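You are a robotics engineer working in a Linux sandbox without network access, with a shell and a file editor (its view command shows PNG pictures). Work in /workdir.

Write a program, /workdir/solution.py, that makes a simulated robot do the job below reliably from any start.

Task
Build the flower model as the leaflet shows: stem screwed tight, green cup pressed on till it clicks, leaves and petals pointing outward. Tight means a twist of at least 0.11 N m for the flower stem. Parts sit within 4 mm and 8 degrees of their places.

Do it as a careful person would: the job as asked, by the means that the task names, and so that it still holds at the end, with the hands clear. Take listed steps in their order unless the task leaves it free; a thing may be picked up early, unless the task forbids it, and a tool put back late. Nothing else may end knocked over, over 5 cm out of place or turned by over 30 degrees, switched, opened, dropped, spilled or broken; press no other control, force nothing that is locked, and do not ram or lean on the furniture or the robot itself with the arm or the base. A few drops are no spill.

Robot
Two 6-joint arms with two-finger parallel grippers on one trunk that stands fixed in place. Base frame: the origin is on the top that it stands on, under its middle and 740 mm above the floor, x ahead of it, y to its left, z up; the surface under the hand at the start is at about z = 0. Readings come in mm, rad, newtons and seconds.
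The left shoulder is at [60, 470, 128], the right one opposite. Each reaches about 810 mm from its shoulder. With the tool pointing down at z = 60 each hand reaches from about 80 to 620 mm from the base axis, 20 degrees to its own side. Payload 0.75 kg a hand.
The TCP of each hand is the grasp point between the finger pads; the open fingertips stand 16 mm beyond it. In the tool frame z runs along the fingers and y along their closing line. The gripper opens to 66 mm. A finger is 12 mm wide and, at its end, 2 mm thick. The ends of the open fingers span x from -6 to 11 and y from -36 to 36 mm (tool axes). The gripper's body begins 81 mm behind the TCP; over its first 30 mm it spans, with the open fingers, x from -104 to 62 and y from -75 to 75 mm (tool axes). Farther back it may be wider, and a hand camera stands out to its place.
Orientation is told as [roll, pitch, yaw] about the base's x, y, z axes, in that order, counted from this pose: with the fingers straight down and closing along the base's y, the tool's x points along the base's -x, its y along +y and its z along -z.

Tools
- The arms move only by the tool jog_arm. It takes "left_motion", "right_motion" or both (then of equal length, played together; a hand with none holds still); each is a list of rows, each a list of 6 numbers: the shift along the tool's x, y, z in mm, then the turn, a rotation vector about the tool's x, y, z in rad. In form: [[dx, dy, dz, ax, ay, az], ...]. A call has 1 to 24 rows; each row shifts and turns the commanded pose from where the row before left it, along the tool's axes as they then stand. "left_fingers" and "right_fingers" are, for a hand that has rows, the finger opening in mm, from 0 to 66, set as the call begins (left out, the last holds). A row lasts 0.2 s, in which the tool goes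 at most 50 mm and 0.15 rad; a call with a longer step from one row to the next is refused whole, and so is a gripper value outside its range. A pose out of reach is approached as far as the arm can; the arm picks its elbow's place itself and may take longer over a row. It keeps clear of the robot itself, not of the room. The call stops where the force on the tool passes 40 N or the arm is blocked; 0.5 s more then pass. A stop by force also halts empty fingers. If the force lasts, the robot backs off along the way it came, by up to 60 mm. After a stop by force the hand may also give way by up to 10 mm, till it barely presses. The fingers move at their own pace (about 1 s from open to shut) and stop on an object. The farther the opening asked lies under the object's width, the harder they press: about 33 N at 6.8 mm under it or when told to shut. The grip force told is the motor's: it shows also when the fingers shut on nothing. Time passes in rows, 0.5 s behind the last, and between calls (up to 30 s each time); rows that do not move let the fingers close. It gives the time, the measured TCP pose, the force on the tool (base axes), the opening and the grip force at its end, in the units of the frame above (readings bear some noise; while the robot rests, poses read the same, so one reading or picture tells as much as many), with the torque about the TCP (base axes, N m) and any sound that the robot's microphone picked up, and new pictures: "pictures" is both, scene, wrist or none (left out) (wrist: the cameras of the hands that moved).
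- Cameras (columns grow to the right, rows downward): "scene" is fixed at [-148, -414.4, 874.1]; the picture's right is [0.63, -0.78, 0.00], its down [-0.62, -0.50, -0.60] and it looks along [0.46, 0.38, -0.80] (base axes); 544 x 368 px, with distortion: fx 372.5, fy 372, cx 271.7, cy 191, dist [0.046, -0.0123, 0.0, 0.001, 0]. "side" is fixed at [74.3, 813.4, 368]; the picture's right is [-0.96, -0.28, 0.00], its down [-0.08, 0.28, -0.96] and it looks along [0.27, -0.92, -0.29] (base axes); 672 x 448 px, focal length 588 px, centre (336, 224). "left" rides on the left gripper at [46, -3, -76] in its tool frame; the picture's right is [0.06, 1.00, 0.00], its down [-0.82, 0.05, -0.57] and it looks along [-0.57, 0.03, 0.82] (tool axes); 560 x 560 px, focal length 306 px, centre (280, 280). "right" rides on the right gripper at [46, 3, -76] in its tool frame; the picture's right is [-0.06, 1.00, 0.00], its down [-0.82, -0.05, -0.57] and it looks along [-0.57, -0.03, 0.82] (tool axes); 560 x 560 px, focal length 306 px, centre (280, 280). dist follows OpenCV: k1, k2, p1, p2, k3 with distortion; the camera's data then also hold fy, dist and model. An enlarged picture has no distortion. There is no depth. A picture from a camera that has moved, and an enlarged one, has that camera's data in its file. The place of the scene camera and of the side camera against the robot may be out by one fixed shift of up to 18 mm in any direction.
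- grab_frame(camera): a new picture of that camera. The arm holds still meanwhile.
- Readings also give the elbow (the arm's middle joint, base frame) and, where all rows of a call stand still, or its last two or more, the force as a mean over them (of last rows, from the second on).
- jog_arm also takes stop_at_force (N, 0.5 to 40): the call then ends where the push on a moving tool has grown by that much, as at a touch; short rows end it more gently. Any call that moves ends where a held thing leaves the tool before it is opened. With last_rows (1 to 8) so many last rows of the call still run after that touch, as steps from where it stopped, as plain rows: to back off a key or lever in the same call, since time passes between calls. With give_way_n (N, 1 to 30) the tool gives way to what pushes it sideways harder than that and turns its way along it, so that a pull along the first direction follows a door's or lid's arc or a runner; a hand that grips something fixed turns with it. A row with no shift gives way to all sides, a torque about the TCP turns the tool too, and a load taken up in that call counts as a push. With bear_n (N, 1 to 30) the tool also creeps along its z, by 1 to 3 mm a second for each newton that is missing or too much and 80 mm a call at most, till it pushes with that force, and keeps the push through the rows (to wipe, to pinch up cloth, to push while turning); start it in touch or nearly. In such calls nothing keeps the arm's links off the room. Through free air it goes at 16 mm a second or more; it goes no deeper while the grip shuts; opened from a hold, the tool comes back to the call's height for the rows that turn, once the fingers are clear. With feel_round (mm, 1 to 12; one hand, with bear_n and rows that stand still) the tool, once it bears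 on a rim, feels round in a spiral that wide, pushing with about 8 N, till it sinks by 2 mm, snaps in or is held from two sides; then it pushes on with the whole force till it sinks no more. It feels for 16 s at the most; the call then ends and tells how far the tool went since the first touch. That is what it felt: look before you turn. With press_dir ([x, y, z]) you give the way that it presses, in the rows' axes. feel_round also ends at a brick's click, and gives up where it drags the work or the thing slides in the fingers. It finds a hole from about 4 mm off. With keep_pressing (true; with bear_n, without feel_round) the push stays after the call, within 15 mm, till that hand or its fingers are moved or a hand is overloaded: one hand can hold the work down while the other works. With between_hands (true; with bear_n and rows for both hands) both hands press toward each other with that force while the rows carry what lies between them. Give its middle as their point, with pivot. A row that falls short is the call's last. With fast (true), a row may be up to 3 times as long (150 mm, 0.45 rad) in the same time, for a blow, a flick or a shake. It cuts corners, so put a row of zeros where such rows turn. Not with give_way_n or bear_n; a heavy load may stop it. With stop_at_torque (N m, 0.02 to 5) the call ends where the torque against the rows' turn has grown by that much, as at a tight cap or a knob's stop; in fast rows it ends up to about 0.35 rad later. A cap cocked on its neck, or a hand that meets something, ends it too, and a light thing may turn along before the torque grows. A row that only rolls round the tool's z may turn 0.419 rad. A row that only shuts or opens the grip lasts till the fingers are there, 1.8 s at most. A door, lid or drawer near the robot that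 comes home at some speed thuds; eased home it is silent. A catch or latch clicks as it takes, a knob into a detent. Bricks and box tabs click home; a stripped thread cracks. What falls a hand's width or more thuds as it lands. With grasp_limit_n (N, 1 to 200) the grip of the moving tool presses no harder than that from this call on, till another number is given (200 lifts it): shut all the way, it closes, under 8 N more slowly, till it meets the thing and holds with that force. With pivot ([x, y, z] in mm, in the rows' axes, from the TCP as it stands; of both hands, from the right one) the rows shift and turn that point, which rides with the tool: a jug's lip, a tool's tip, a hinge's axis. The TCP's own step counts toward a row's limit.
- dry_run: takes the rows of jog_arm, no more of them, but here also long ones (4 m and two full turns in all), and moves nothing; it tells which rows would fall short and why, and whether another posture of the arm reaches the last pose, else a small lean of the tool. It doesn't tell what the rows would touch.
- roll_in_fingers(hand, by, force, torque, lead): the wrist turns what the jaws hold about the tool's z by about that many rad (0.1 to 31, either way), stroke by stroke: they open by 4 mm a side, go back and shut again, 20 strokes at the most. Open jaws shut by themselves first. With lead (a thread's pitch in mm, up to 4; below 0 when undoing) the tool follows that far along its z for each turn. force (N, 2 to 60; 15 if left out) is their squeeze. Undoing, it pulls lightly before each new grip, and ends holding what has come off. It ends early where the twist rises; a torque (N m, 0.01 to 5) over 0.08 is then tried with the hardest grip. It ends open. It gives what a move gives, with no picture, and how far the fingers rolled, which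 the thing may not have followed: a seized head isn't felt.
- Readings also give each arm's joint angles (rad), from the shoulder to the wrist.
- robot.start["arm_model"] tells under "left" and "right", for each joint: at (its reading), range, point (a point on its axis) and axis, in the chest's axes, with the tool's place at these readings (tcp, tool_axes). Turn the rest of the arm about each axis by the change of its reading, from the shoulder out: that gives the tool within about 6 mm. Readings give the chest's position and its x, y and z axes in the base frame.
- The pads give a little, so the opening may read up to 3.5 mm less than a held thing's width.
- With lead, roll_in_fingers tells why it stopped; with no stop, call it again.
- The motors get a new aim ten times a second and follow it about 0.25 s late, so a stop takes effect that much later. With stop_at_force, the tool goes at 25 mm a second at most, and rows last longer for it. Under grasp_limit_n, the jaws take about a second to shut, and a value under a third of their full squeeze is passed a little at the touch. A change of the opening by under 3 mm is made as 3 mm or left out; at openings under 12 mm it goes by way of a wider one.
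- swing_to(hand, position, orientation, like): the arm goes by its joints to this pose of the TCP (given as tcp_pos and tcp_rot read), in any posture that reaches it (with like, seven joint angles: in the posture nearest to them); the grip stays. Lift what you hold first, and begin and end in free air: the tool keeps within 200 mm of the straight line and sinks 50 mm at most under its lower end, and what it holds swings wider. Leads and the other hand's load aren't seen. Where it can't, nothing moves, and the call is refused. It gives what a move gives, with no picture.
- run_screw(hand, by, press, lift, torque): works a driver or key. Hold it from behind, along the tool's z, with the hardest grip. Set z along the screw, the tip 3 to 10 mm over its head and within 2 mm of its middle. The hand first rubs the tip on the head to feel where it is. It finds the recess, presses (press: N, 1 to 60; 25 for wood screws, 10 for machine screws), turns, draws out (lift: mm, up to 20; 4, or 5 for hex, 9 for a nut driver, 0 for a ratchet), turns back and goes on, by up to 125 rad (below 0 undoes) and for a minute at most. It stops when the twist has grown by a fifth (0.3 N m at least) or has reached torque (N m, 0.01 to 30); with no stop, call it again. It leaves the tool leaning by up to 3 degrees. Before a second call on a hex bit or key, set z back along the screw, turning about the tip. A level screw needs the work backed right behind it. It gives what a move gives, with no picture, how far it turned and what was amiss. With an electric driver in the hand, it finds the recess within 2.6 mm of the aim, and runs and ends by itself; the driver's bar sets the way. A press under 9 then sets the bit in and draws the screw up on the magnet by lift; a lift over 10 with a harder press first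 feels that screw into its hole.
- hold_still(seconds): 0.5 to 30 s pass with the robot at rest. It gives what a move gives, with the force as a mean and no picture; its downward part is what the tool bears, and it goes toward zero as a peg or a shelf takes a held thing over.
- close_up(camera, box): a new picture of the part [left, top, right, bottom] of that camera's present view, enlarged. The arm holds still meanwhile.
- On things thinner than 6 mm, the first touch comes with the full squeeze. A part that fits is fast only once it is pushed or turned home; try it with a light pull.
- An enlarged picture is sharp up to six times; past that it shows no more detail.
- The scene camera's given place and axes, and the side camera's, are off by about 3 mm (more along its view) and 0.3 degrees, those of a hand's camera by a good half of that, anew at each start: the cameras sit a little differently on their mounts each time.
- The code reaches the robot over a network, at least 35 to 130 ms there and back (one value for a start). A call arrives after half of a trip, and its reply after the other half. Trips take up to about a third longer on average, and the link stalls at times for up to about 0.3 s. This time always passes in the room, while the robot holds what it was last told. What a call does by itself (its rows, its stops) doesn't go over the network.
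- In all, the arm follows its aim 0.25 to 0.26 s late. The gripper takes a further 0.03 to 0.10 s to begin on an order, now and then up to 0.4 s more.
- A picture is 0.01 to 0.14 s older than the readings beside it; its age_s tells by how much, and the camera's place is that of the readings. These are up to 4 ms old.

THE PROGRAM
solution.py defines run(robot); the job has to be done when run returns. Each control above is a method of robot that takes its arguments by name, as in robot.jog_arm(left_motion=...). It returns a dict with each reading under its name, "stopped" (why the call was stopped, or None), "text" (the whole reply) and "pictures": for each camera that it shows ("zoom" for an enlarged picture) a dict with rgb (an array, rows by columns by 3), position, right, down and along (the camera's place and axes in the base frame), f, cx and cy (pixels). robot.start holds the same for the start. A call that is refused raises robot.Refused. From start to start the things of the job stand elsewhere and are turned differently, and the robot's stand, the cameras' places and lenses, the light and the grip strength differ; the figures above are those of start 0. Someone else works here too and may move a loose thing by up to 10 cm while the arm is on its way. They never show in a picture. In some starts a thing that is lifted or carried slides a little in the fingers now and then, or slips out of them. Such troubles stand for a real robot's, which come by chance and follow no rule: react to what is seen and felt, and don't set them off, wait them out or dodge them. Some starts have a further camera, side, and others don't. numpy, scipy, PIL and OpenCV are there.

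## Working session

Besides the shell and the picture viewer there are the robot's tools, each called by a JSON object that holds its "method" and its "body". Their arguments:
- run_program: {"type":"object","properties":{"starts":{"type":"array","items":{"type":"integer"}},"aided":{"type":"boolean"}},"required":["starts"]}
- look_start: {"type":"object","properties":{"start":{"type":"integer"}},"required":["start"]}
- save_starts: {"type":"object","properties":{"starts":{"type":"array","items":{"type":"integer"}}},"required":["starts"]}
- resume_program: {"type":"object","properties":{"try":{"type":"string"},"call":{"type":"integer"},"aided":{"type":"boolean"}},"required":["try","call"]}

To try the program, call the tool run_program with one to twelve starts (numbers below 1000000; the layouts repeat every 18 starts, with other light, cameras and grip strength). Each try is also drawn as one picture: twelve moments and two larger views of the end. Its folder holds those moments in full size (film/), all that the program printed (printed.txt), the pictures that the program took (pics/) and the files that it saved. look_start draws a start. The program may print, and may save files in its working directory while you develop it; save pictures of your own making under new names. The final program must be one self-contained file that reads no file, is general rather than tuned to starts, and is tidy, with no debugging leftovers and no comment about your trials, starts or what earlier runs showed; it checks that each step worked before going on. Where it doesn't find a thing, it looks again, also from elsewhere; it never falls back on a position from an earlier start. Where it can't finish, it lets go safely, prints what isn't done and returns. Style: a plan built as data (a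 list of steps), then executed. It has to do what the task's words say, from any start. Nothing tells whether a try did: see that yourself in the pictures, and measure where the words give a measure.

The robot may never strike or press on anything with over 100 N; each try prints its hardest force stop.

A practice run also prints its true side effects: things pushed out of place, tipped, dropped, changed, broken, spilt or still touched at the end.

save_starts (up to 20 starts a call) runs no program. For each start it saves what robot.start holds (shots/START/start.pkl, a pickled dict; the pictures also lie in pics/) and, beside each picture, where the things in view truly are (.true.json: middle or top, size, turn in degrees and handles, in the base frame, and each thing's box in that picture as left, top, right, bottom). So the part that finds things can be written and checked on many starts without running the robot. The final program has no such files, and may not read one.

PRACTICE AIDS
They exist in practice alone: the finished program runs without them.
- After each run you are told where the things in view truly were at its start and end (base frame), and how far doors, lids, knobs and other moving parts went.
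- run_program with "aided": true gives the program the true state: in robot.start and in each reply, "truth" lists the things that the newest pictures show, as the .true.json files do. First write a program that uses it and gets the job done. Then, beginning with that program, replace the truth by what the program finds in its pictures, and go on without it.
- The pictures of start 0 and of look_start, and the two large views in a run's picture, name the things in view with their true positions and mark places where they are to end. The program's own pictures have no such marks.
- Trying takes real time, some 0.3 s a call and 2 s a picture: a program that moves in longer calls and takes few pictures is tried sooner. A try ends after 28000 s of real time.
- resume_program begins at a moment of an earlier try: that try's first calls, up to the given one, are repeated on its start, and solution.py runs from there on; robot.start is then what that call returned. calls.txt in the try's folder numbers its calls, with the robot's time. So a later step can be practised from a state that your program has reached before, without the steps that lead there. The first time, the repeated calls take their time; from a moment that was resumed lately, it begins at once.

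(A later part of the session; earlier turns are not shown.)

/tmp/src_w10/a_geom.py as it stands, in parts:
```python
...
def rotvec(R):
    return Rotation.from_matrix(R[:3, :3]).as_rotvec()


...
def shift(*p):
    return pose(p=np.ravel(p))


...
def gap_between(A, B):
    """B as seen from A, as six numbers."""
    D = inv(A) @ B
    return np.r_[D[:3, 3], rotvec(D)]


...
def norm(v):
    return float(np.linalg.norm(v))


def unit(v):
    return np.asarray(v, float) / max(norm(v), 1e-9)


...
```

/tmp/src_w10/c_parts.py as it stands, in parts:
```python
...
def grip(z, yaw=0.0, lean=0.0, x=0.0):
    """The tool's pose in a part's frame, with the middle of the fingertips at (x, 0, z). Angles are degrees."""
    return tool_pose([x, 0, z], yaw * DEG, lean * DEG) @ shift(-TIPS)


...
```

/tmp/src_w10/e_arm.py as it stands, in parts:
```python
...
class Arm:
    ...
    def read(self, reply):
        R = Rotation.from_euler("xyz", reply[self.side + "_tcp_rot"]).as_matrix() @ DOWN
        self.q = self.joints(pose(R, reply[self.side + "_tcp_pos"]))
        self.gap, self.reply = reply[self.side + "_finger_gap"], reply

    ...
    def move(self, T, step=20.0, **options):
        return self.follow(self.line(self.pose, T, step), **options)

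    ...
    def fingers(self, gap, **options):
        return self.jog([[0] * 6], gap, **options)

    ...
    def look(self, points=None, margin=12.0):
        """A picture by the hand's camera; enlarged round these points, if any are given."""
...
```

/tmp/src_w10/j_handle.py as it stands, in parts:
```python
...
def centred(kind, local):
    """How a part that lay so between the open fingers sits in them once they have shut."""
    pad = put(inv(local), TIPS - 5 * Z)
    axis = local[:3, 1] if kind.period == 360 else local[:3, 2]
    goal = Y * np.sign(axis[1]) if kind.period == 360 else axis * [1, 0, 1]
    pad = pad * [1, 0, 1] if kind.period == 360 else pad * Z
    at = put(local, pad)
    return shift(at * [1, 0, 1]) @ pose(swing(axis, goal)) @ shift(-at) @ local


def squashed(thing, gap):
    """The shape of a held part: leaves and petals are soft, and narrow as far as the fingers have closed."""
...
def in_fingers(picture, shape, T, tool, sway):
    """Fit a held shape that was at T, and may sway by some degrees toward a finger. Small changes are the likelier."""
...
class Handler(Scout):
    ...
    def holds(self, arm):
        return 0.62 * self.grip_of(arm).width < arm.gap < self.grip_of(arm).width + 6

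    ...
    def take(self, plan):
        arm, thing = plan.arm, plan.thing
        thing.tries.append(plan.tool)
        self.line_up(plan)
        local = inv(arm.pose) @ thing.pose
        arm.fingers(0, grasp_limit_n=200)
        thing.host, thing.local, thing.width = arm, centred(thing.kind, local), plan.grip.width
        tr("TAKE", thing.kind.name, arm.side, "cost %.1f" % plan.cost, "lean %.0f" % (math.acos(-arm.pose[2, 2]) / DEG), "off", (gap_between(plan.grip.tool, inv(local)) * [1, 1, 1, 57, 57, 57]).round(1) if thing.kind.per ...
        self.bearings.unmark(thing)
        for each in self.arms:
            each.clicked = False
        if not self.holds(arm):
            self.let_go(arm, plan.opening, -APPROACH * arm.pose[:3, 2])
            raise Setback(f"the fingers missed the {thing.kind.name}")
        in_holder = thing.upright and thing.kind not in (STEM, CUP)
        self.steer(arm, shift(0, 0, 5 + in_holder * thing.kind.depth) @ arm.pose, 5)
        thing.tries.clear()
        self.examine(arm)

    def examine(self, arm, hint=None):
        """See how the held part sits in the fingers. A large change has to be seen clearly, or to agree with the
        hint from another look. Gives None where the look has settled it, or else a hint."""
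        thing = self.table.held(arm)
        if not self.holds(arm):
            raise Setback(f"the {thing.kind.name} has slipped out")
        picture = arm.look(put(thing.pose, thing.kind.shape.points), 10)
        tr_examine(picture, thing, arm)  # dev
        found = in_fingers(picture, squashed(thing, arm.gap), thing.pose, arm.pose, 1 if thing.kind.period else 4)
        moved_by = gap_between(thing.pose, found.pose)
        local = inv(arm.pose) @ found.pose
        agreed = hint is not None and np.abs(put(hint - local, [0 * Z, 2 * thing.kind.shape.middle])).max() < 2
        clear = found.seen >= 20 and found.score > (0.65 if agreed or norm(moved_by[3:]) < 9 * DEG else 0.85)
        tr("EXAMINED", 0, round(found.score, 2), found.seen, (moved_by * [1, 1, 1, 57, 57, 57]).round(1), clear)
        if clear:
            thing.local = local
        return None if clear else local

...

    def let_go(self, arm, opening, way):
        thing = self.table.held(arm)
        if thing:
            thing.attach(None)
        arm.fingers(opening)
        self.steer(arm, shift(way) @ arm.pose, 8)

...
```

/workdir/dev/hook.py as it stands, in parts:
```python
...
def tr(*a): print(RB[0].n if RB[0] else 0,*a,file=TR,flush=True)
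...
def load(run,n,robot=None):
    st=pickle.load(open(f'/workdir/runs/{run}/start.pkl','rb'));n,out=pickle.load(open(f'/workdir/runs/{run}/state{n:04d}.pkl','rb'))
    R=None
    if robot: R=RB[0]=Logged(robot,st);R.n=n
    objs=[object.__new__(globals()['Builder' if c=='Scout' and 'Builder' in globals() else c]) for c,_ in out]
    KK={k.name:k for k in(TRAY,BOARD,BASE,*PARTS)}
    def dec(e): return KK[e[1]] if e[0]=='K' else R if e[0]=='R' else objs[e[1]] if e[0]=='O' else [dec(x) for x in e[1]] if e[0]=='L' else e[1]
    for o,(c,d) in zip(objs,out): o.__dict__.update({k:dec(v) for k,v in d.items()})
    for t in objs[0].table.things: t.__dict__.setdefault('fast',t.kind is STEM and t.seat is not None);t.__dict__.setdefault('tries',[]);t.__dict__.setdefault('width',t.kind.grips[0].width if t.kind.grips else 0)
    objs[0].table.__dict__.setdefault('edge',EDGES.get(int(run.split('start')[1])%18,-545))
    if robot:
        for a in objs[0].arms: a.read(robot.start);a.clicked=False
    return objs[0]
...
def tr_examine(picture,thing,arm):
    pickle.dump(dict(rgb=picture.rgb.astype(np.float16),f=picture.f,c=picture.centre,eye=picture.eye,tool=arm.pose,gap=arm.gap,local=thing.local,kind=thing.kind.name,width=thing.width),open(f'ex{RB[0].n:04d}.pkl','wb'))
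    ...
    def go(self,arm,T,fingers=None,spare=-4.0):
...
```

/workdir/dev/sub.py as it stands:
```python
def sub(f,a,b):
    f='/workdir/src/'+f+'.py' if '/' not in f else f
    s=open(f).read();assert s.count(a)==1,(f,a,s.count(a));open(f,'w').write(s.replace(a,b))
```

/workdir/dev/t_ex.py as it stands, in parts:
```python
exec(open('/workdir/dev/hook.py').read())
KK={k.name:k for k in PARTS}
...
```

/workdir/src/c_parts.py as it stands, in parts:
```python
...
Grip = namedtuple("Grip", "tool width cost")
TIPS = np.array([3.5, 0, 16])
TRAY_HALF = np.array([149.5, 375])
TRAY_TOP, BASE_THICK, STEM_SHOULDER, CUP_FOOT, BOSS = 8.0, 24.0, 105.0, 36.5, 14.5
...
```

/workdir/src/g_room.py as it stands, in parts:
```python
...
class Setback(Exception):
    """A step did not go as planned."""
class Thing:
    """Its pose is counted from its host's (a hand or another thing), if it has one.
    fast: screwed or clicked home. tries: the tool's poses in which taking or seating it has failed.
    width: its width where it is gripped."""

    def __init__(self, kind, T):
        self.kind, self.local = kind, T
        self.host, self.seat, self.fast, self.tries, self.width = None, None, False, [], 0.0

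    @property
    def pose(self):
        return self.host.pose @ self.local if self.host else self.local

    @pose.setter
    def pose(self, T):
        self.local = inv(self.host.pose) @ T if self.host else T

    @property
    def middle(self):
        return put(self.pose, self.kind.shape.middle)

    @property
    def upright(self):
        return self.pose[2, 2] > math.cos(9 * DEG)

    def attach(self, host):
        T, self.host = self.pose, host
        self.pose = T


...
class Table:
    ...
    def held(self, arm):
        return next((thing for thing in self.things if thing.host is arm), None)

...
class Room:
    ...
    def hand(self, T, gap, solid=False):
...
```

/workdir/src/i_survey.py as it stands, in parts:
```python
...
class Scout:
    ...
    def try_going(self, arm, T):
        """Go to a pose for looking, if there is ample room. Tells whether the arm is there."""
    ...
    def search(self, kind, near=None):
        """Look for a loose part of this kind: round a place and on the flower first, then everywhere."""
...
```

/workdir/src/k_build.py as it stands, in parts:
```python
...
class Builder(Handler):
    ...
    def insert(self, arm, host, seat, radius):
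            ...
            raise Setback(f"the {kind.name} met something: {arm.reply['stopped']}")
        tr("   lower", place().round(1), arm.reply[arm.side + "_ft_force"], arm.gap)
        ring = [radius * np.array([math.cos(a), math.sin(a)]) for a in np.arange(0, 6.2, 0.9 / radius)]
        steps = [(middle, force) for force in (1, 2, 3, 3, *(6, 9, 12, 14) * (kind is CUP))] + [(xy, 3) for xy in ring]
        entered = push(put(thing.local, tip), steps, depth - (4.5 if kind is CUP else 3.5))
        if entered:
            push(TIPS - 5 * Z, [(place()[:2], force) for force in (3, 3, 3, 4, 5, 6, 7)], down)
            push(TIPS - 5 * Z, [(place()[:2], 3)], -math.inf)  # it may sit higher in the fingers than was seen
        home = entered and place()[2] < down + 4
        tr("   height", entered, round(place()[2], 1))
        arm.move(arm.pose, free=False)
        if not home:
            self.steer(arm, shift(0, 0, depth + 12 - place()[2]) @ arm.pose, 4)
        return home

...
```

View /workdir/v/a.png

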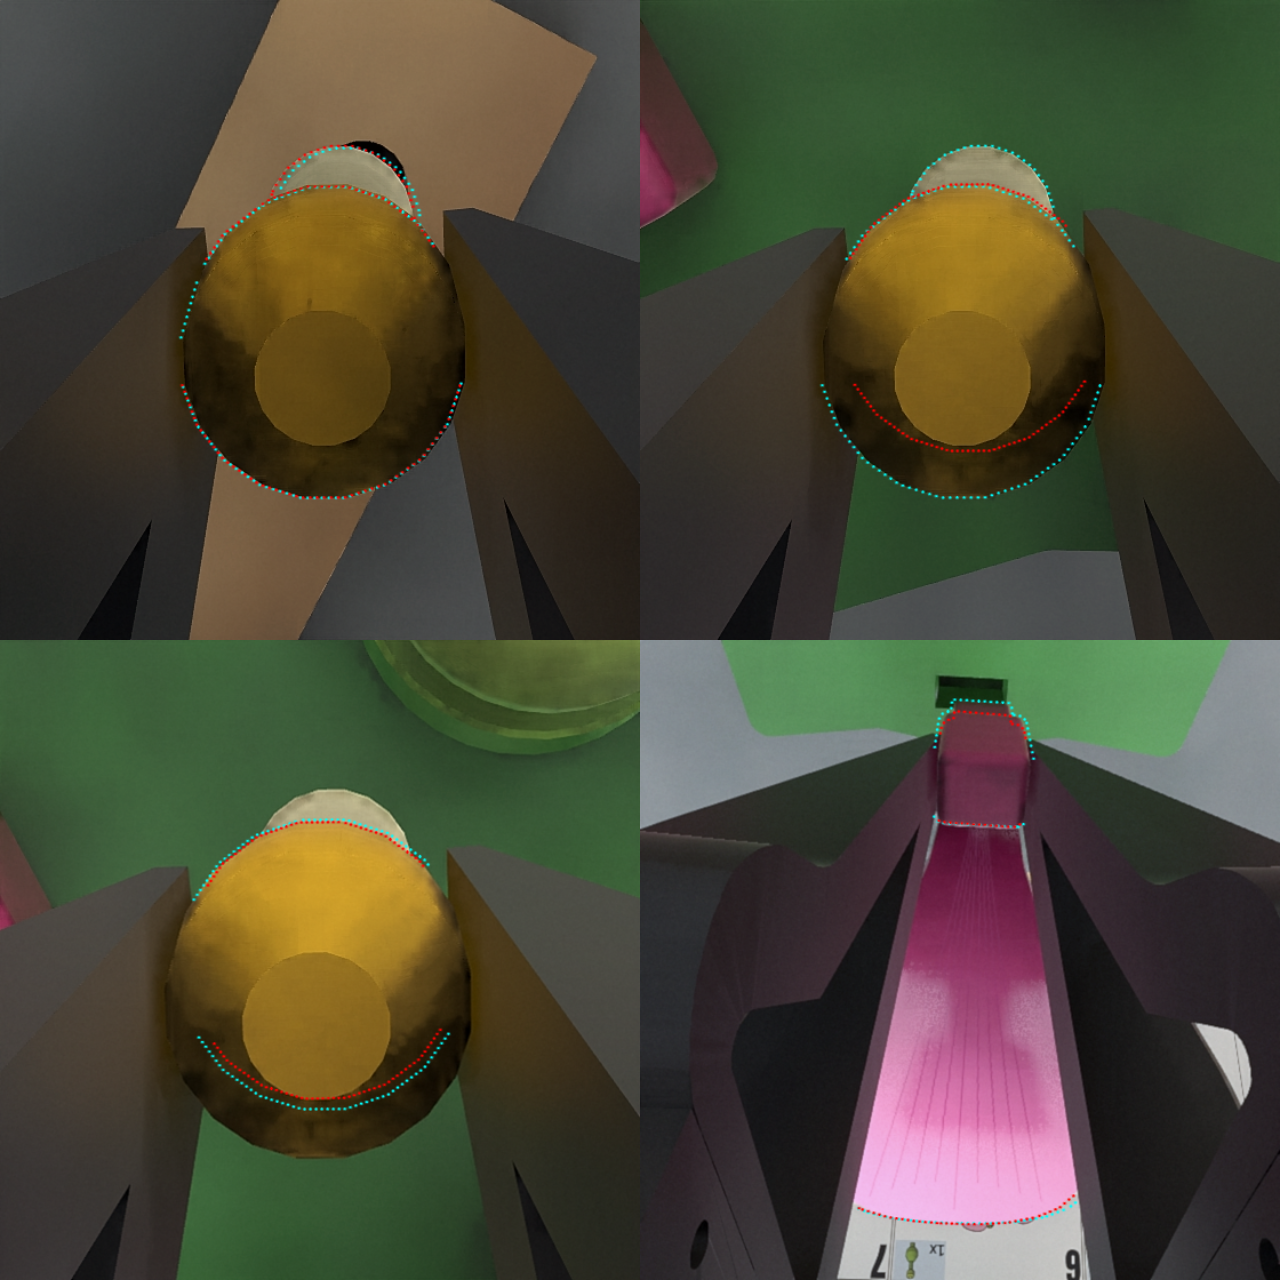

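```bash
cd /workdir; cat > dev/t_slides.py <<'E'
import glob,re,numpy as np,sys
num=lambda s:np.array([float(x) for x in re.search(r'\[(.*?)\]',s).group(1).split()])
tot=0
for r in sorted(glob.glob('runs/07[4-9]_*')+glob.glob('runs/08*')):
    try: L=open(r+'/trace.txt').read().split('\n')
    except: continue
    kind=None;k0=0
    for k,l in enumerate(L):
        if ' TAKE ' in l: kind=l.split()[2];nex=0;lean=re.search(r'lean (\d+)',l).group(1)
        if 'EXAMINED' in l and kind:
            tot+=1;nex+=1;d=num(l)
            if np.linalg.norm(d[:3])>2.6 and l.endswith('True'):
                nxt=[]
                for m in L[k+1:]:
                    if ' TAKE ' in m or 'STATE put' in m or 'STATE set the' in m or 'STATE stand' in m: break
                    if 'height' in m: nxt.append('h'+m.split()[-1]+('' if 'True' in m else 'x'))
                    if 'SEATED' in m: nxt.append('S%.1f'%num(m)[2])
                still=[m for m in L[max(0,k-18):k] if m.split()[0]==l.split()[0] and 'in_fingers' in m][0].split()[4]
                print(r[5:].replace('_start','_')+':'+l.split()[0],kind[:4],'L'+lean,'#%d'%nex,still,'>',l.split()[3],d[:3],d[3:5].round().astype(int),*nxt[:4])
print(tot)
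E
python3 dev/t_slides.py | sed 's/  */ /g'
```

```text
074_53:781 stam L30 #1 0.75 > 0.85 [-0.6 2.8 -4.8] [-1 2] h7.1 h9.5 h10.2 h-1.3
074_58:262 leaf L22 #1 0.63 > 0.87 [2.6 0. 0.9] [0 1] h-0.2 S-0.4
074_58:465 peta L30 #1 0.35 > 0.95 [-3.8 -0.2 -0.8] [0 7] h-0.4 S-2.9 S1.9
074_59:581 stam L51 #1 0.39 > 0.87 [ 0.2 -2.5 1.2] [-3 0] h-1.4 S-0.5
074_60:90 stem L0 #2 0.96 > 0.96 [-1.5 -2.6 0.1] [-2 1] h5.1 S4.9
074_60:638 stam L28 #1 0.71 > 0.87 [-0.7 2.5 0.3] [3 1] h0.1 S0.7
074_60:706 stam L10 #1 0.66 > 0.79 [-2.5 0.6 -0.7] [0 2] h0.0 S0.5
074_62:243 leaf L3 #1 0.50 > 0.86 [-0.4 0.3 -5.3] [ 0 -4]
074_62:467 peta L49 #1 0.53 > 0.74 [0.2 0.8 2.8] [4 3]
074_62:556 peta L2 #1 0.08 > 0.96 [-3.1 0. -2. ] [0 8]
074_65:92 stem L0 #2 0.76 > 0.92 [-2.6 -2.9 0.2] [-2 2] h4.7 S4.6
074_65:269 leaf L27 #1 0.71 > 1.0 [ 3.8 -0. 0.1] [0 0] h-1.1 S-0.4
075_73:646 pist L8 #2 0.71 > 0.9 [-4.6 -2.7 0. ] [-3 5] h-0.0 S0.6
075_73:703 stam L21 #1 0.42 > 0.84 [-0.9 3. -2.1] [1 0] h-0.3 S-2.2
075_79:96 stem L1 #2 0.86 > 0.86 [-2.2 -1.6 0.1] [-1 2] h4.8 S5.0
075_79:231 leaf L22 #1 0.61 > 0.96 [ 2.6 -0.1 0.1] [0 2] h-0.5 S0.2
075_81:786 stam L31 #3 0.55 > 0.79 [-2.9 3.6 0.8] [5 4] h22.8x h21.2x h11.0x h0.5
075_81:842 stam L31 #5 0.67 > 0.79 [-2.1 1.4 0.8] [2 3] h11.0x h0.5 S1.4
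075_81:882 stam L31 #6 0.51 > 0.89 [-2.4 -0.5 3.6] [-2 2] h0.5 S1.4
077_78:377 leaf L35 #1 0.28 > 0.69 [ 10.4 -0.1 -13.6] [ 0 -7]
081_108:278 leaf L27 #1 0.70 > 1.0 [ 3.7 -0. -2.6] [0 1] h-0.6 S-0.6
084_110:418 peta L3 #2 0.50 > 0.88 [ 3.2 0.3 -4.5] [ 1 -3] h7.0 h9.3 h9.3 h9.3
084_110:586 peta L3 #10 0.67 > 0.78 [-2.9 -0.1 3.9] [0 3]
084_110:771 stam L20 #1 0.54 > 0.78 [ 0.2 -3.6 0.3] [0 1] h-1.6 S1.4
084_110:805 stam L40 #1 0.18 > 0.86 [ 0.6 -4.6 3.5] [-2 4] h-2.0 S-0.4
084_110:836 stam L44 #1 0.69 > 0.82 [-2.6 0.6 0.1] [1 4] h-1.0 S-1.0 S0.7
084_113:271 leaf L31 #1 0.35 > 0.87 [ 1.2 -0.3 -8. ] [-1 -6]
084_113:658 stam L51 #2 0.59 > 0.86 [ 0.5 -0.4 -3. ] [1 1] h-2.8 S-2.2
084_114:93 stem L1 #2 0.38 > 0.89 [-3.1 -6.4 -0.3] [-5 2] h4.4 S4.9
084_114:310 leaf L2 #1 0.50 > 0.91 [ 4.6 -2. -7. ] [-1 -6]
084_114:690 stam L20 #1 0.49 > 0.8 [0.9 2.2 1.3] [2 0] h14.6x h1.4 S0.5
084_114:744 stam L28 #1 0.61 > 0.85 [1. 2.3 1.3] [ 3 -1] h0.2 S1.0
084_115:96 stem L1 #2 0.81 > 0.95 [-2.9 -2.2 -0.5] [-2 2] h5.4 S5.3
084_115:235 leaf L22 #1 0.61 > 0.96 [ 2.8 0. -2.2] [ 0 -1] h-2.1 S-0.6
084_115:589 pist L28 #2 0.65 > 0.91 [-2.5 0.8 0.3] [2 7]
084_115:782 stam L15 #2 0.60 > 0.89 [ 3.1 -6.1 -6.7] [-7 -4] h6.3 h3.0
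084_115:803 stam L15 #3 0.75 > 0.86 [-0.2 -0.4 -4.4] [0 0] h3.0
084_117:90 stem L30 #1 0.56 > 0.84 [-0.3 0.1 -3.9] [0 0] h2.7 S4.5
084_124:94 stem L15 #2 0.70 > 0.82 [-0.8 -2.8 -0. ] [-2 1] h4.2 S4.1
084_124:279 leaf L22 #1 0.64 > 0.98 [ 3.1 -0.1 -0.9] [0 1] h-0.5 S-0.7
084_126:84 stem L15 #1 0.62 > 0.92 [-1.2 -1.9 -2.1] [-1 0] h4.8 S4.2
954
```

```bash
cd /workdir; grep -n "TIPS - 5" src/*.py | cut -c1-60; python3 - <<'E'
import re
exec(open('dev/sub.py').read())
for f in ('j_handle','k_build'):
    p=f'src/{f}.py';s=open(p).read();open(p,'w').write(s.replace('TIPS - 5 * Z','PADS'))
sub('c_parts','TIPS = np.array([3.5, 0, 16])\n','TIPS, PADS = np.array([3.5, 0, 16]), np.array([3.5, 0, 11])\n')
sub('g_room','''    width: its width where it is gripped."""''','''    width, gripped: its width and the pads' height on it when it was taken. hints: unconfirmed poses in the hand."""''')
sub('g_room','''        self.host, self.seat, self.fast, self.tries, self.width = None, None, False, [], 0.0
''','''        self.host, self.seat, self.fast, self.tries = None, None, False, []
        self.width, self.gripped, self.hints = 0.0, 0.0, []
''')
sub('j_handle','''        thing.host, thing.local, thing.width = arm, centred(thing.kind, local), plan.grip.width
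''','''        thing.host, thing.local, thing.hints = arm, centred(thing.kind, local), []
        thing.width, thing.gripped = plan.grip.width, put(inv(thing.local), PADS)[2]
''')
s=open('src/j_handle.py').read()
a=s.index('    def examine(self');b=s.index('    def let_go')
s=s[:a]+'''    def examine(self, arm):
        """See how the held part sits in the fingers. A large turn has to be seen clearly, and a long slide in two
        looks that agree. Tells whether the look has settled it."""
        thing = self.table.held(arm)
        if not self.holds(arm):
            raise Setback(f"the {thing.kind.name} has slipped out")
        picture = arm.look(put(thing.pose, thing.kind.shape.points), 10)
        tr_examine(picture, thing, arm)  # dev
        found = in_fingers(picture, squashed(thing, arm.gap), thing.pose, arm.pose, 1 if thing.kind.period else 4)
        local = inv(arm.pose) @ found.pose
        change = local @ inv(thing.local)
        agreed = any(np.abs(put(hint - local, [0 * Z, 2 * thing.kind.shape.middle])).max() < 2 for hint in thing.hints)
        likely = norm(put(change, PADS) - PADS) < 2.5 and (norm(rotvec(change)) < 9 * DEG or found.score > 0.85)
        settled = found.seen >= 20 and found.score > 0.65 and (agreed or likely)
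        tr("EXAMINED", int(agreed), round(found.score, 2), found.seen, (gap_between(thing.local, local) * [1, 1, 1, 57, 57, 57]).round(1), settled)
        thing.local, thing.hints = (local, []) if settled else (thing.local, thing.hints + [local])
        return settled

    def examine_at(self, arm, T):
        """Go to T with the held part and examine it: there, or else against another background."""
        inward = unit((arm.shoulder - T[:3, 3]) * [1, 1, 0])
        self.go(arm, T)
        settled = self.examine(arm)
        for offset in (110 * inward + 40 * Z, 200 * inward + 60 * Z):
            settled = settled or self.try_going(arm, shift(offset) @ T) and self.examine(arm)

'''+s[b:]
open('src/j_handle.py','w').write(s)
sub('k_build','''        home = entered and place()[2] < down + 4
''','''        slid = put(inv(thing.local), PADS)[2] - thing.gripped  # as seen; it has to be in its hole even if that is wrong
        home = entered and place()[2] < min(down + 4, down + 8 - slid)
''')
sub('k_build','''round(place()[2], 1))
        arm.move(arm.pose, free=False)
        if not home''','''"slid %.1f" % slid, round(place()[2], 1))
        arm.move(arm.pose, free=False)
        if not home''')
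s=open('dev/hook.py').read()
s=s.replace("t.__dict__.setdefault('tries',[]);","t.__dict__.setdefault('tries',[]);t.__dict__.setdefault('hints',[]);t.__dict__.setdefault('gripped',put(inv(t.local),PADS)[2]);")
open('dev/hook.py','w').write(s)
E
grep -n "PADS" src/*.py | cut -c1-150
```

```text
src/j_handle.py:14:    pad = put(inv(local), TIPS - 5 * Z)
src/j_handle.py:34:    pad = tool @ shift(TIPS - 5 * Z)
src/k_build.py:127:            push(TIPS - 5 * Z, [(place()[
src/k_build.py:128:            push(TIPS - 5 * Z, [(place()[
src/c_parts.py:106:TIPS, PADS = np.array([3.5, 0, 16]), np.array([3.5, 0, 11])
src/j_handle.py:14:    pad = put(inv(local), PADS)
src/j_handle.py:34:    pad = tool @ shift(PADS)
src/j_handle.py:115:        thing.width, thing.gripped = plan.grip.width, put(inv(thing.local), PADS)[2]
src/j_handle.py:140:        likely = norm(put(change, PADS) - PADS) < 2.5 and (norm(rotvec(change)) < 9 * DEG or found.score > 0.85)
src/k_build.py:127:            push(PADS, [(place()[:2], force) for force in (3, 3, 3, 4, 5, 6, 7)], down)
src/k_build.py:128:            push(PADS, [(place()[:2], 3)], -math.inf)  # it may sit higher in the fingers than was seen
src/k_build.py:129:        slid = put(inv(thing.local), PADS)[2] - thing.gripped  # as seen; it has to be in its hole even if that is wrong
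```

```bash
cd /workdir && ls && ls src dev && wc -l src/* && tail -5 solution.py && cat build.py
```

```text
build.py
dev
mont.py
pics
runs
shots
solution.py
src
start0
v
dev:
__pycache__
cupm.py
env.py
err0.pkl
err13.pkl
err7.pkl
exp.py
exp_old.py
hook.py
ins.sh
k.pkl
last.sh
leaf.pkl
lg.py
m_base.py
m_base2.py
m_col.py
m_cov.py
m_cup.py
m_err.py
m_err2.py
m_final.py
m_fing.py
m_foot.py
m_fr.py
m_gap.py
m_k.py
m_k2.py
m_lag.py
m_lay.py
m_leaflet.py
m_multi.py
m_multi2.py
m_petal.py
m_rest.py
m_rest2.py
m_rests.py
m_sc.py
m_slide.py
m_tray.py
m_tray2.py
off.py
petal.pkl
petal2.pkl
shapes0.py
solution_080.py
st_cal.pkl
st_leaf.pkl
st_stem.pkl
sub.py
sum.sh
survey
t_106.py
t_arm.py
t_ex.py
t_find.py
t_fore.py
t_hand.py
t_ident.py
t_ident2.py
t_leaf.py
t_leafclear.py
t_plan.py
t_slides.py
t_stamen.py
t_stamen2.py
t_stamen3.py
tw.sh
views
vis.py
x_twist.py
xlib.py

src:
a_geom.py
b_shape.py
c_parts.py
d_vision.py
e_arm.py
f_find.py
g_room.py
h_choose.py
i_survey.py
j_handle.py
k_build.py
l_plan.py
    98 src/a_geom.py
   114 src/b_shape.py
   149 src/c_parts.py
   242 src/d_vision.py
   268 src/e_arm.py
    89 src/f_find.py
   279 src/g_room.py
   109 src/h_choose.py
   238 src/i_survey.py
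   225 src/j_handle.py
   309 src/k_build.py
    45 src/l_plan.py
  2165 total
exec(open('/workdir/dev/hook.py').read())
def run(robot): whole(robot,8)
"""build.py [dev]: concatenates src into solution.py without the development lines"""
import glob,re,sys,ast
if len(sys.argv)>1:
    open('solution.py','w').write("exec(open('/workdir/dev/hook.py').read())\ndef run(robot): "+sys.argv[1]+"\n");sys.exit()
out=[]
for f in sorted(glob.glob('src/[a-z]_*.py')):
    for l in open(f):
        if re.match(r'\s*(tr|dump)\(',l) or l.rstrip().endswith('# dev'): continue
        out.append(l)
s=''.join(out);ast.parse(s)
open('solution.py','w').write(s);print(len(out),'lines')
```

```bash
cd /workdir && cat src/k_build.py
```

```text
# ----------------------------------------------------------------------------
# Building.
# ----------------------------------------------------------------------------
FEELING = (1.2, 1.2, 2.4, 3.6)  # the rings on which a hole is felt for
SNUG, TIGHT = 0.11, 0.2  # N m as read, of which about 0.05 is the wrist's friction


class Builder(Handler):
    def look_round(self):
        if not self.table.one(BASE):
            self.get_bearings()
        self.survey()

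    def doubt(self, arm, T, host, point):
        """How uncertain a point of the host would be after a look from T."""
        lens = arm.robot.start["pictures"][arm.side]
        held = self.table.held(arm)
        picture = Picture(lens, T @ arm.mount)
        screens = [(finger_shape(arm.gap), T), *self.table.shapes(host, held)]
        screens += [(held.kind.shape, T @ held.local)] if held else []
        line = outline(picture, host.kind.bare, host.pose, joined([picture.triangles(*s) for s in screens]), 80)
        if line is None or len(line.uv) < 25:
            return math.inf
        J = edge_rows(picture, host.pose, line.points, line.normals)[1]
        H = belief(host.pose, (6, 6, 2), np.array([1, 1, 5]) * DEG) + J.T @ J * 0.1
        A = np.c_[np.eye(3), np.cross(np.eye(3), point).T]
        return math.sqrt(np.trace(A @ np.linalg.solve(H, A.T)))

    def sight_host(self, arm, host):
        self.bearings.loosen(host, (2, 2, 0.3), (2, 2, 2) if host.kind is CUP else (0.15, 0.15, 1.5))
        return self.sight(arm, host)

    def view_host(self, arm, host, point, tool):
        """Look at the host from near this pose, past the fingers and what they hold."""
        room, views = Room(self.table, arm), []
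        ahead, aside = unit(np.cross(tool[:3, 1], -Z)), tool[:3, 1]
        offsets = [x * ahead + y * aside + z * Z for x in (0, -45, -90, -140, 50) for z in (0, 30, 70, 120)
                   for y in (0, 55, -55, 100, -100, 150, -150, 200, -200)]
        for offset in sorted(offsets, key=norm):
            q, cost = arm.solve(shift(offset) @ tool), norm(offset) / 120
            if len(views) >= 2 and cost > min(view[0] for view in views):
                break
            if arm.room(q) > 0.03 and room.whole(q, arm.gap) > (14 if offset.any() else 3):
                cost += self.doubt(arm, shift(offset) @ tool, host, point)
                views += [(cost, offset)] if cost < math.inf else []
        for cost, offset in sorted(views, key=lambda view: view[0])[:2]:
            tr("view", round(cost, 2), offset.round())
            self.go(arm, shift(offset) @ tool)
            if self.sight_host(arm, host):
                return
        self.find_again(host)
        raise Setback(f"the {host.kind.name} is not where it was")

    def next_seat(self, kind):
        """The free seat that is farthest from the parts."""
        host, taken = self.table.one(host_of(kind)), [thing.seat for thing in self.table.seated(kind)]
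        shoulder = self.arms[kind is not PETAL].shoulder
        return host, max((k for k in range(kind.count) if k not in taken),
                         key=lambda k: norm((host.pose @ seats(kind)[k])[:3, 3] - shoulder))

    def seating(self, arm, kind, seat, grip):
        """The tool's pose over the seat, and the part's turn on it."""
        _, option = Room(self.table, arm).stance(seatings(kind, seat, grip), 0.04)
        if option is None:
            raise Setback(f"the {kind.name} sits wrongly in the fingers")
        return shift(option[2]) @ option[1], option[4]

    def fit_parts(self, kind, count):
        while len(self.table.seated(kind)) < count:
            self.fit_part(kind)

    def fit_part(self, kind):
        """Take a part, unless a hand has one already, and seat it."""
        host, number = self.next_seat(kind)
        seat = seats(kind)[number]
        over = lambda arm, grip: self.seating(arm, kind, host.pose @ seat, grip)
        for arm in self.arms:
            thing = self.table.held(arm)
            if thing and (len(thing.tries) > 1 or thing.kind is not kind or not Room(self.table, arm).stance(
                    seatings(kind, host.pose @ seat, self.grip_of(arm)), 0.04)[1]):
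                self.lay_down(arm, lay_bys(self.table, thing, host.pose @ seat))
        arm, seen = next(filter(self.table.held, self.arms), None), False
        if arm is None:
            self.clear_seat(kind, host.pose @ seat)
            plan = self.make_ready(kind, host.pose @ seat)
            arm, seen = plan.arm, kind is CUP
            if seen:  # once it is in the hand, the cup hides the base
                self.view_host(arm, host, seat[:3, 3], over(arm, plan.grip)[0])
            self.take(plan)
        self.table.held(arm).tries.append(over(arm, self.grip_of(arm))[0])
        for radius in FEELING:
            if not seen:
                self.view_host(arm, host, seat[:3, 3], over(arm, self.grip_of(arm))[0])
            self.examine_at(arm, over(arm, self.grip_of(arm))[0])
            (tool, spin), seen = over(arm, self.grip_of(arm)), False
            self.go(arm, tool)
            if self.insert(arm, host, seat @ spin, radius):
                return self.release(arm, host, number, seat @ spin)
        raise Setback(f"the {kind.name} does not find its hole")

    def insert(self, arm, host, seat, radius):
        """Bring the held part's tip to its hole, feel round for it under a light push, and push the part home.
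        Tells whether it went in; if not, it is lifted off again."""
        thing = self.table.held(arm)
        kind, depth, tip = thing.kind, thing.kind.depth, Z * thing.kind.shape.points[:, 2].min()
        tool = lambda xy, z: host.pose @ seat @ shift(*xy, z) @ inv(thing.local)
        place = lambda: put(inv(host.pose @ seat) @ thing.pose, tip) - tip
        middle, down = np.zeros(2), {STEM: 5, CUP: 6}.get(kind, 1.5)

        def push(point, steps, goal):
            """Push toward each (place, force) in turn till the part is down to this height. Tells whether it is."""
            pushes = arm.bear(point, [(tool(xy, place()[2]), force) for xy, force in steps])
            return place()[2] < goal or any(place()[2] < goal for _ in pushes)

        for z in (9, 6, 3):
            self.steer(arm, tool(middle, depth + z), 3)
        tr("over", radius, place().round(1))
        if place()[2] > depth + 0.7 and not arm.move(tool(middle, depth - 2), 2, free=False):
            raise Setback(f"the {kind.name} met something: {arm.reply['stopped']}")
        tr("   lower", place().round(1), arm.reply[arm.side + "_ft_force"], arm.gap)
        ring = [radius * np.array([math.cos(a), math.sin(a)]) for a in np.arange(0, 6.2, 0.9 / radius)]
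        steps = [(middle, force) for force in (1, 2, 3, 3, *(6, 9, 12, 14) * (kind is CUP))] + [(xy, 3) for xy in ring]
        entered = push(put(thing.local, tip), steps, depth - (4.5 if kind is CUP else 3.5))
        if entered:
            push(PADS, [(place()[:2], force) for force in (3, 3, 3, 4, 5, 6, 7)], down)
            push(PADS, [(place()[:2], 3)], -math.inf)  # it may sit higher in the fingers than was seen
        slid = put(inv(thing.local), PADS)[2] - thing.gripped  # as seen; it has to be in its hole even if that is wrong
        home = entered and place()[2] < min(down + 4, down + 8 - slid)
        tr("   height", entered, "slid %.1f" % slid, round(place()[2], 1))
        arm.move(arm.pose, free=False)
        if not home:
            self.steer(arm, shift(0, 0, depth + 12 - place()[2]) @ arm.pose, 4)
        return home

    def release(self, arm, host, number, seat):
        """Let go of a part that is in its seat, and see that it stays there."""
        thing, room = self.table.held(arm), Room(self.table, arm)
        opening = next((gap for gap in (thing.width + 18, thing.width + 13) if min(
            room.hand(shift(0, 0, z) @ arm.pose, gap) for z in (8, 20, 35)) > 5), thing.width + 8)
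        self.let_go(arm, opening, Z * 35)
        thing.host, thing.local, thing.seat, thing.tries = host, seat, number, []
        self.check_seat(arm, thing)

    def sits(self, thing, T, give):
        """Whether a part that is seen at T is in its seat, or at least on its way in."""
        kind = thing.kind
        miss = gap_between(nearest_turn(kind, thing.host.pose @ seats(kind)[thing.seat], T), T)
        tr("SEATED", kind.name, (miss * [1, 1, 1, 57, 57, 57]).round(1))
        miss = miss / give
        return (norm(miss[:2]) < (5 if kind is CUP else 3.5) and norm(miss[3:5]) < 7.5 * DEG
                and miss[2] < (10 if kind in (STEM, CUP) and not thing.fast else 3)
                and (not kind.period or abs(miss[5]) < 5 * DEG))

    def check_seat(self, arm, thing, give=1.0):
        """Look at a seated part, if need be from other sides. One that is seen to be out counts as loose again.
        give widens the bounds, for a look from afar."""
        seen, gone = None, False
        places = [arm.pose, arm.pose, shift(0, 0, 30) @ arm.pose,
                  *(gaze(arm, thing.middle, 250, *look) for look in ((0, 35), *CLOSE_LOOKS[:3]))]
        for k, T in enumerate(places):
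            if k > 1 and not self.try_going(arm, T) or k and not self.sight_host(arm, thing.host):
                continue
            picture = arm.look(put(thing.pose, thing.kind.shape.points), 10)
            found = self.spot(arm, thing, 3, picture)
            if found and self.sits(thing, found.pose, give):
                thing.pose = thing.pose if thing.kind is STEM else found.pose
                return
            seen, gone = found or seen, gone or self.in_sight(picture, thing)
        if seen or gone:
            thing.attach(None)
            thing.seat, thing.fast = None, False
            if seen:
                thing.pose = seen.pose
            else:
                self.lose(thing, thing.middle)
            raise Setback(f"the {thing.kind.name} is not in its seat")

    def screw(self):
        """Turn the stem stroke by stroke in a light grip, which slips once it is down; then tighten it twice."""
        self.fit_parts(STEM, 1)
        base, stem = self.table.one(BASE), self.table.one(STEM)
        arm = min(self.arms, key=lambda each: norm(each.shoulder - base.middle))
        at = lambda roll, z=85: tool_pose(base.pose[:3, 3] + z * Z, heading(base.middle - arm.shoulder) - roll)
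        beside = lambda: at(0, 105) @ shift(55, 0, 0)
        if arm.room(arm.solve(at(0))) < -0.12:
            raise Setback("the base is too far away")

        def twist_to(roll, readings=1):
            """Turn, pressing down so that the base does not turn along. Gives the twist."""
            q = arm.solve(at(roll, (arm.pose[2, 3] - base.pose[2, 3] - 1).clip(70, 85)))
            if not arm.follow([q] * 3, push=arm.bend(-Z * 7, np.zeros(3))):
                raise Setback(f"the turn was stopped: {arm.reply['stopped']}")
            tr("   twist", round(roll, 2), arm.reply[arm.side + "_moment"][2], arm.reply[arm.side + "_grasp_force"], arm.reply[arm.side + "_ft_force"][2], round(arm.pose[2, 3] - base.pose[2, 3], 1))
            return arm.twist(readings)

        def tighten(roll):
            """Turn on by small steps in the full grip. Tells whether the twist grew to tight."""
            arm.jog([[0] * 6] * 2, 0, grasp_limit_n=200)
            most = 0.0
            for step in range(1, 17):
                most = max(most, twist_to(roll + 0.022 * step, 3))
                tr("   most", round(most, 3))
                if most >= TIGHT or step >= 3 and most < SNUG:
                    break
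            return most >= TIGHT

        self.go(arm, beside(), 34)
        self.view_host(arm, base, 85 * Z, beside())
        self.go(arm, beside())
        self.steer(arm, at(0), 10)
        tight = 0
        try:
            for _ in range(14):
                arm.follow([arm.solve(at(-2.2))])
                arm.settle(at(-2.2), 0.7)
                arm.fingers(0, grasp_limit_n=15)
                rolls = (roll for roll in np.linspace(-2.2, 2.0, 6)[1:] if twist_to(roll) > SNUG)
                roll = -2.2 if tight else next(rolls, None)
                tight = tight + 1 if roll is not None and tighten(roll) else 0
                if tight == 2:
                    break
                arm.move(arm.pose, free=False)
                arm.fingers(34)
        finally:
            arm.move(arm.pose, free=False)
            arm.fingers(34)
            arm.follow([arm.solve(at(0))])
            self.steer(arm, beside(), 12)
        self.bearings.loosen(base, (1, 1, 0.1), (0.1, 0.1, 10))
        self.view_host(arm, base, 85 * Z, beside())
        found = self.spot(arm, stem, 3)
        tr("SCREWED", tight, found and show(inv(base.pose) @ found.pose))
        if tight < 2 or found and (inv(base.pose) @ found.pose)[2, 3] > 3:
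            raise Setback("the stem is not tight")
        stem.fast = True

    def press(self):
        """Press the cup home with the fingertips on its boss, steering them so that it does not cock."""
        self.fit_parts(CUP, 1)
        base, cup, edge = self.table.one(BASE), self.table.one(CUP), TIPS + 4 * X

        def stance(arm):
            top, outward = put(cup.pose, Z * BOSS), heading(cup.middle - arm.shoulder)
            return Room(self.table, arm, cup).stance(
                ((lean / 15) ** 2, tool_pose(top, outward, lean * DEG) @ shift(-edge), Z * 30, 13) for lean in range(4, 45, 3))

        arm = min(self.arms, key=lambda each: stance(each)[0])
        for _ in range(2):
            if stance(arm)[1] is None:
                raise Setback("the cup is out of reach")
            tool = stance(arm)[1][1]
            self.go(arm, shift(0, 0, 30) @ tool, 13)
            if not self.sight(arm, cup, 4):
                self.check_seat(arm, cup)
        for z in (20, 8, 4):
            self.steer(arm, shift(0, 0, z) @ tool, 4)
        arm.move(shift(0, 0, -2) @ tool, 2, free=False)
        over_stem = shift((put(cup.pose, Z * (2 - CUP_FOOT)) - put(tool, edge)) * [1, 1, 0]) @ tool
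        clicked = lambda: any(each.clicked for each in self.arms)
        for _ in arm.bear(edge, [(over_stem, force) for force in range(3, 46, 3)]):
            if clicked():
                break
        arm.move(arm.pose, free=False)
        self.steer(arm, shift(0, 0, 30) @ tool, 8)
        if not clicked():
            cup.tries.append(tool)
            home = self.sight(arm, cup, 5) and (inv(base.pose) @ cup.pose)[2, 3] < CUP_TOP + 2.5
            if len(cup.tries) < 3 or not home:
                raise Setback("the cup has not clicked")
        cup.pose, cup.fast = nearest_turn(CUP, base.pose @ seats(CUP)[0], cup.pose), True
        self.sight(arm, cup, 5)
        self.bearings.unmark(base)
        self.bearings.mark(cup, (1.5, 1.5, 1), (1, 1, 1))

    def recover(self, setbacks):
        """Take stock after a setback."""
        stopped = any(arm.reply.get("stopped") for arm in self.arms)
        for arm in self.arms:
            thing = self.table.held(arm)
            if thing and not self.holds(arm):
                arm.fingers(34)
                self.lose(thing, thing.middle)
                stopped = False
        if stopped or setbacks % 3 == 0:
            self.look_again()

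    def inspect(self):
        """Look at every part once more. What has come out is put back."""
        for kinds in ((LEAF,), (PETAL, PISTIL, STAMEN)):
            for kind in kinds:
                self.fit_parts(kind, kind.count)
            host = self.table.one(host_of(kinds[0]))
            arm = min(self.arms, key=lambda each: norm(each.shoulder - host.middle))
            looks = [(350, 0, 45), (350, 0, 30)] if host.kind is BASE else [(280, *look) for look in CLOSE_LOOKS]
            if any(self.try_going(arm, gaze(arm, host.pose[:3, 3], *look)) and self.sight_host(arm, host)
                   for look in looks):
                for thing in self.table.seated(*kinds):
                    self.check_seat(arm, thing, 2)

    def withdraw(self):
        """Lay down what the hands hold, and take them clear."""
        for arm in self.arms:
            thing = self.table.held(arm)
            if thing and self.holds(arm):
                places = [(0, T) for T, _ in zip(free_places(Room(self.table, arm), thing.kind), range(200))]
                self.lay_down(arm, places + on_end(thing, places))
            self.go(arm, view_pose(arm, HOME), 66)
```

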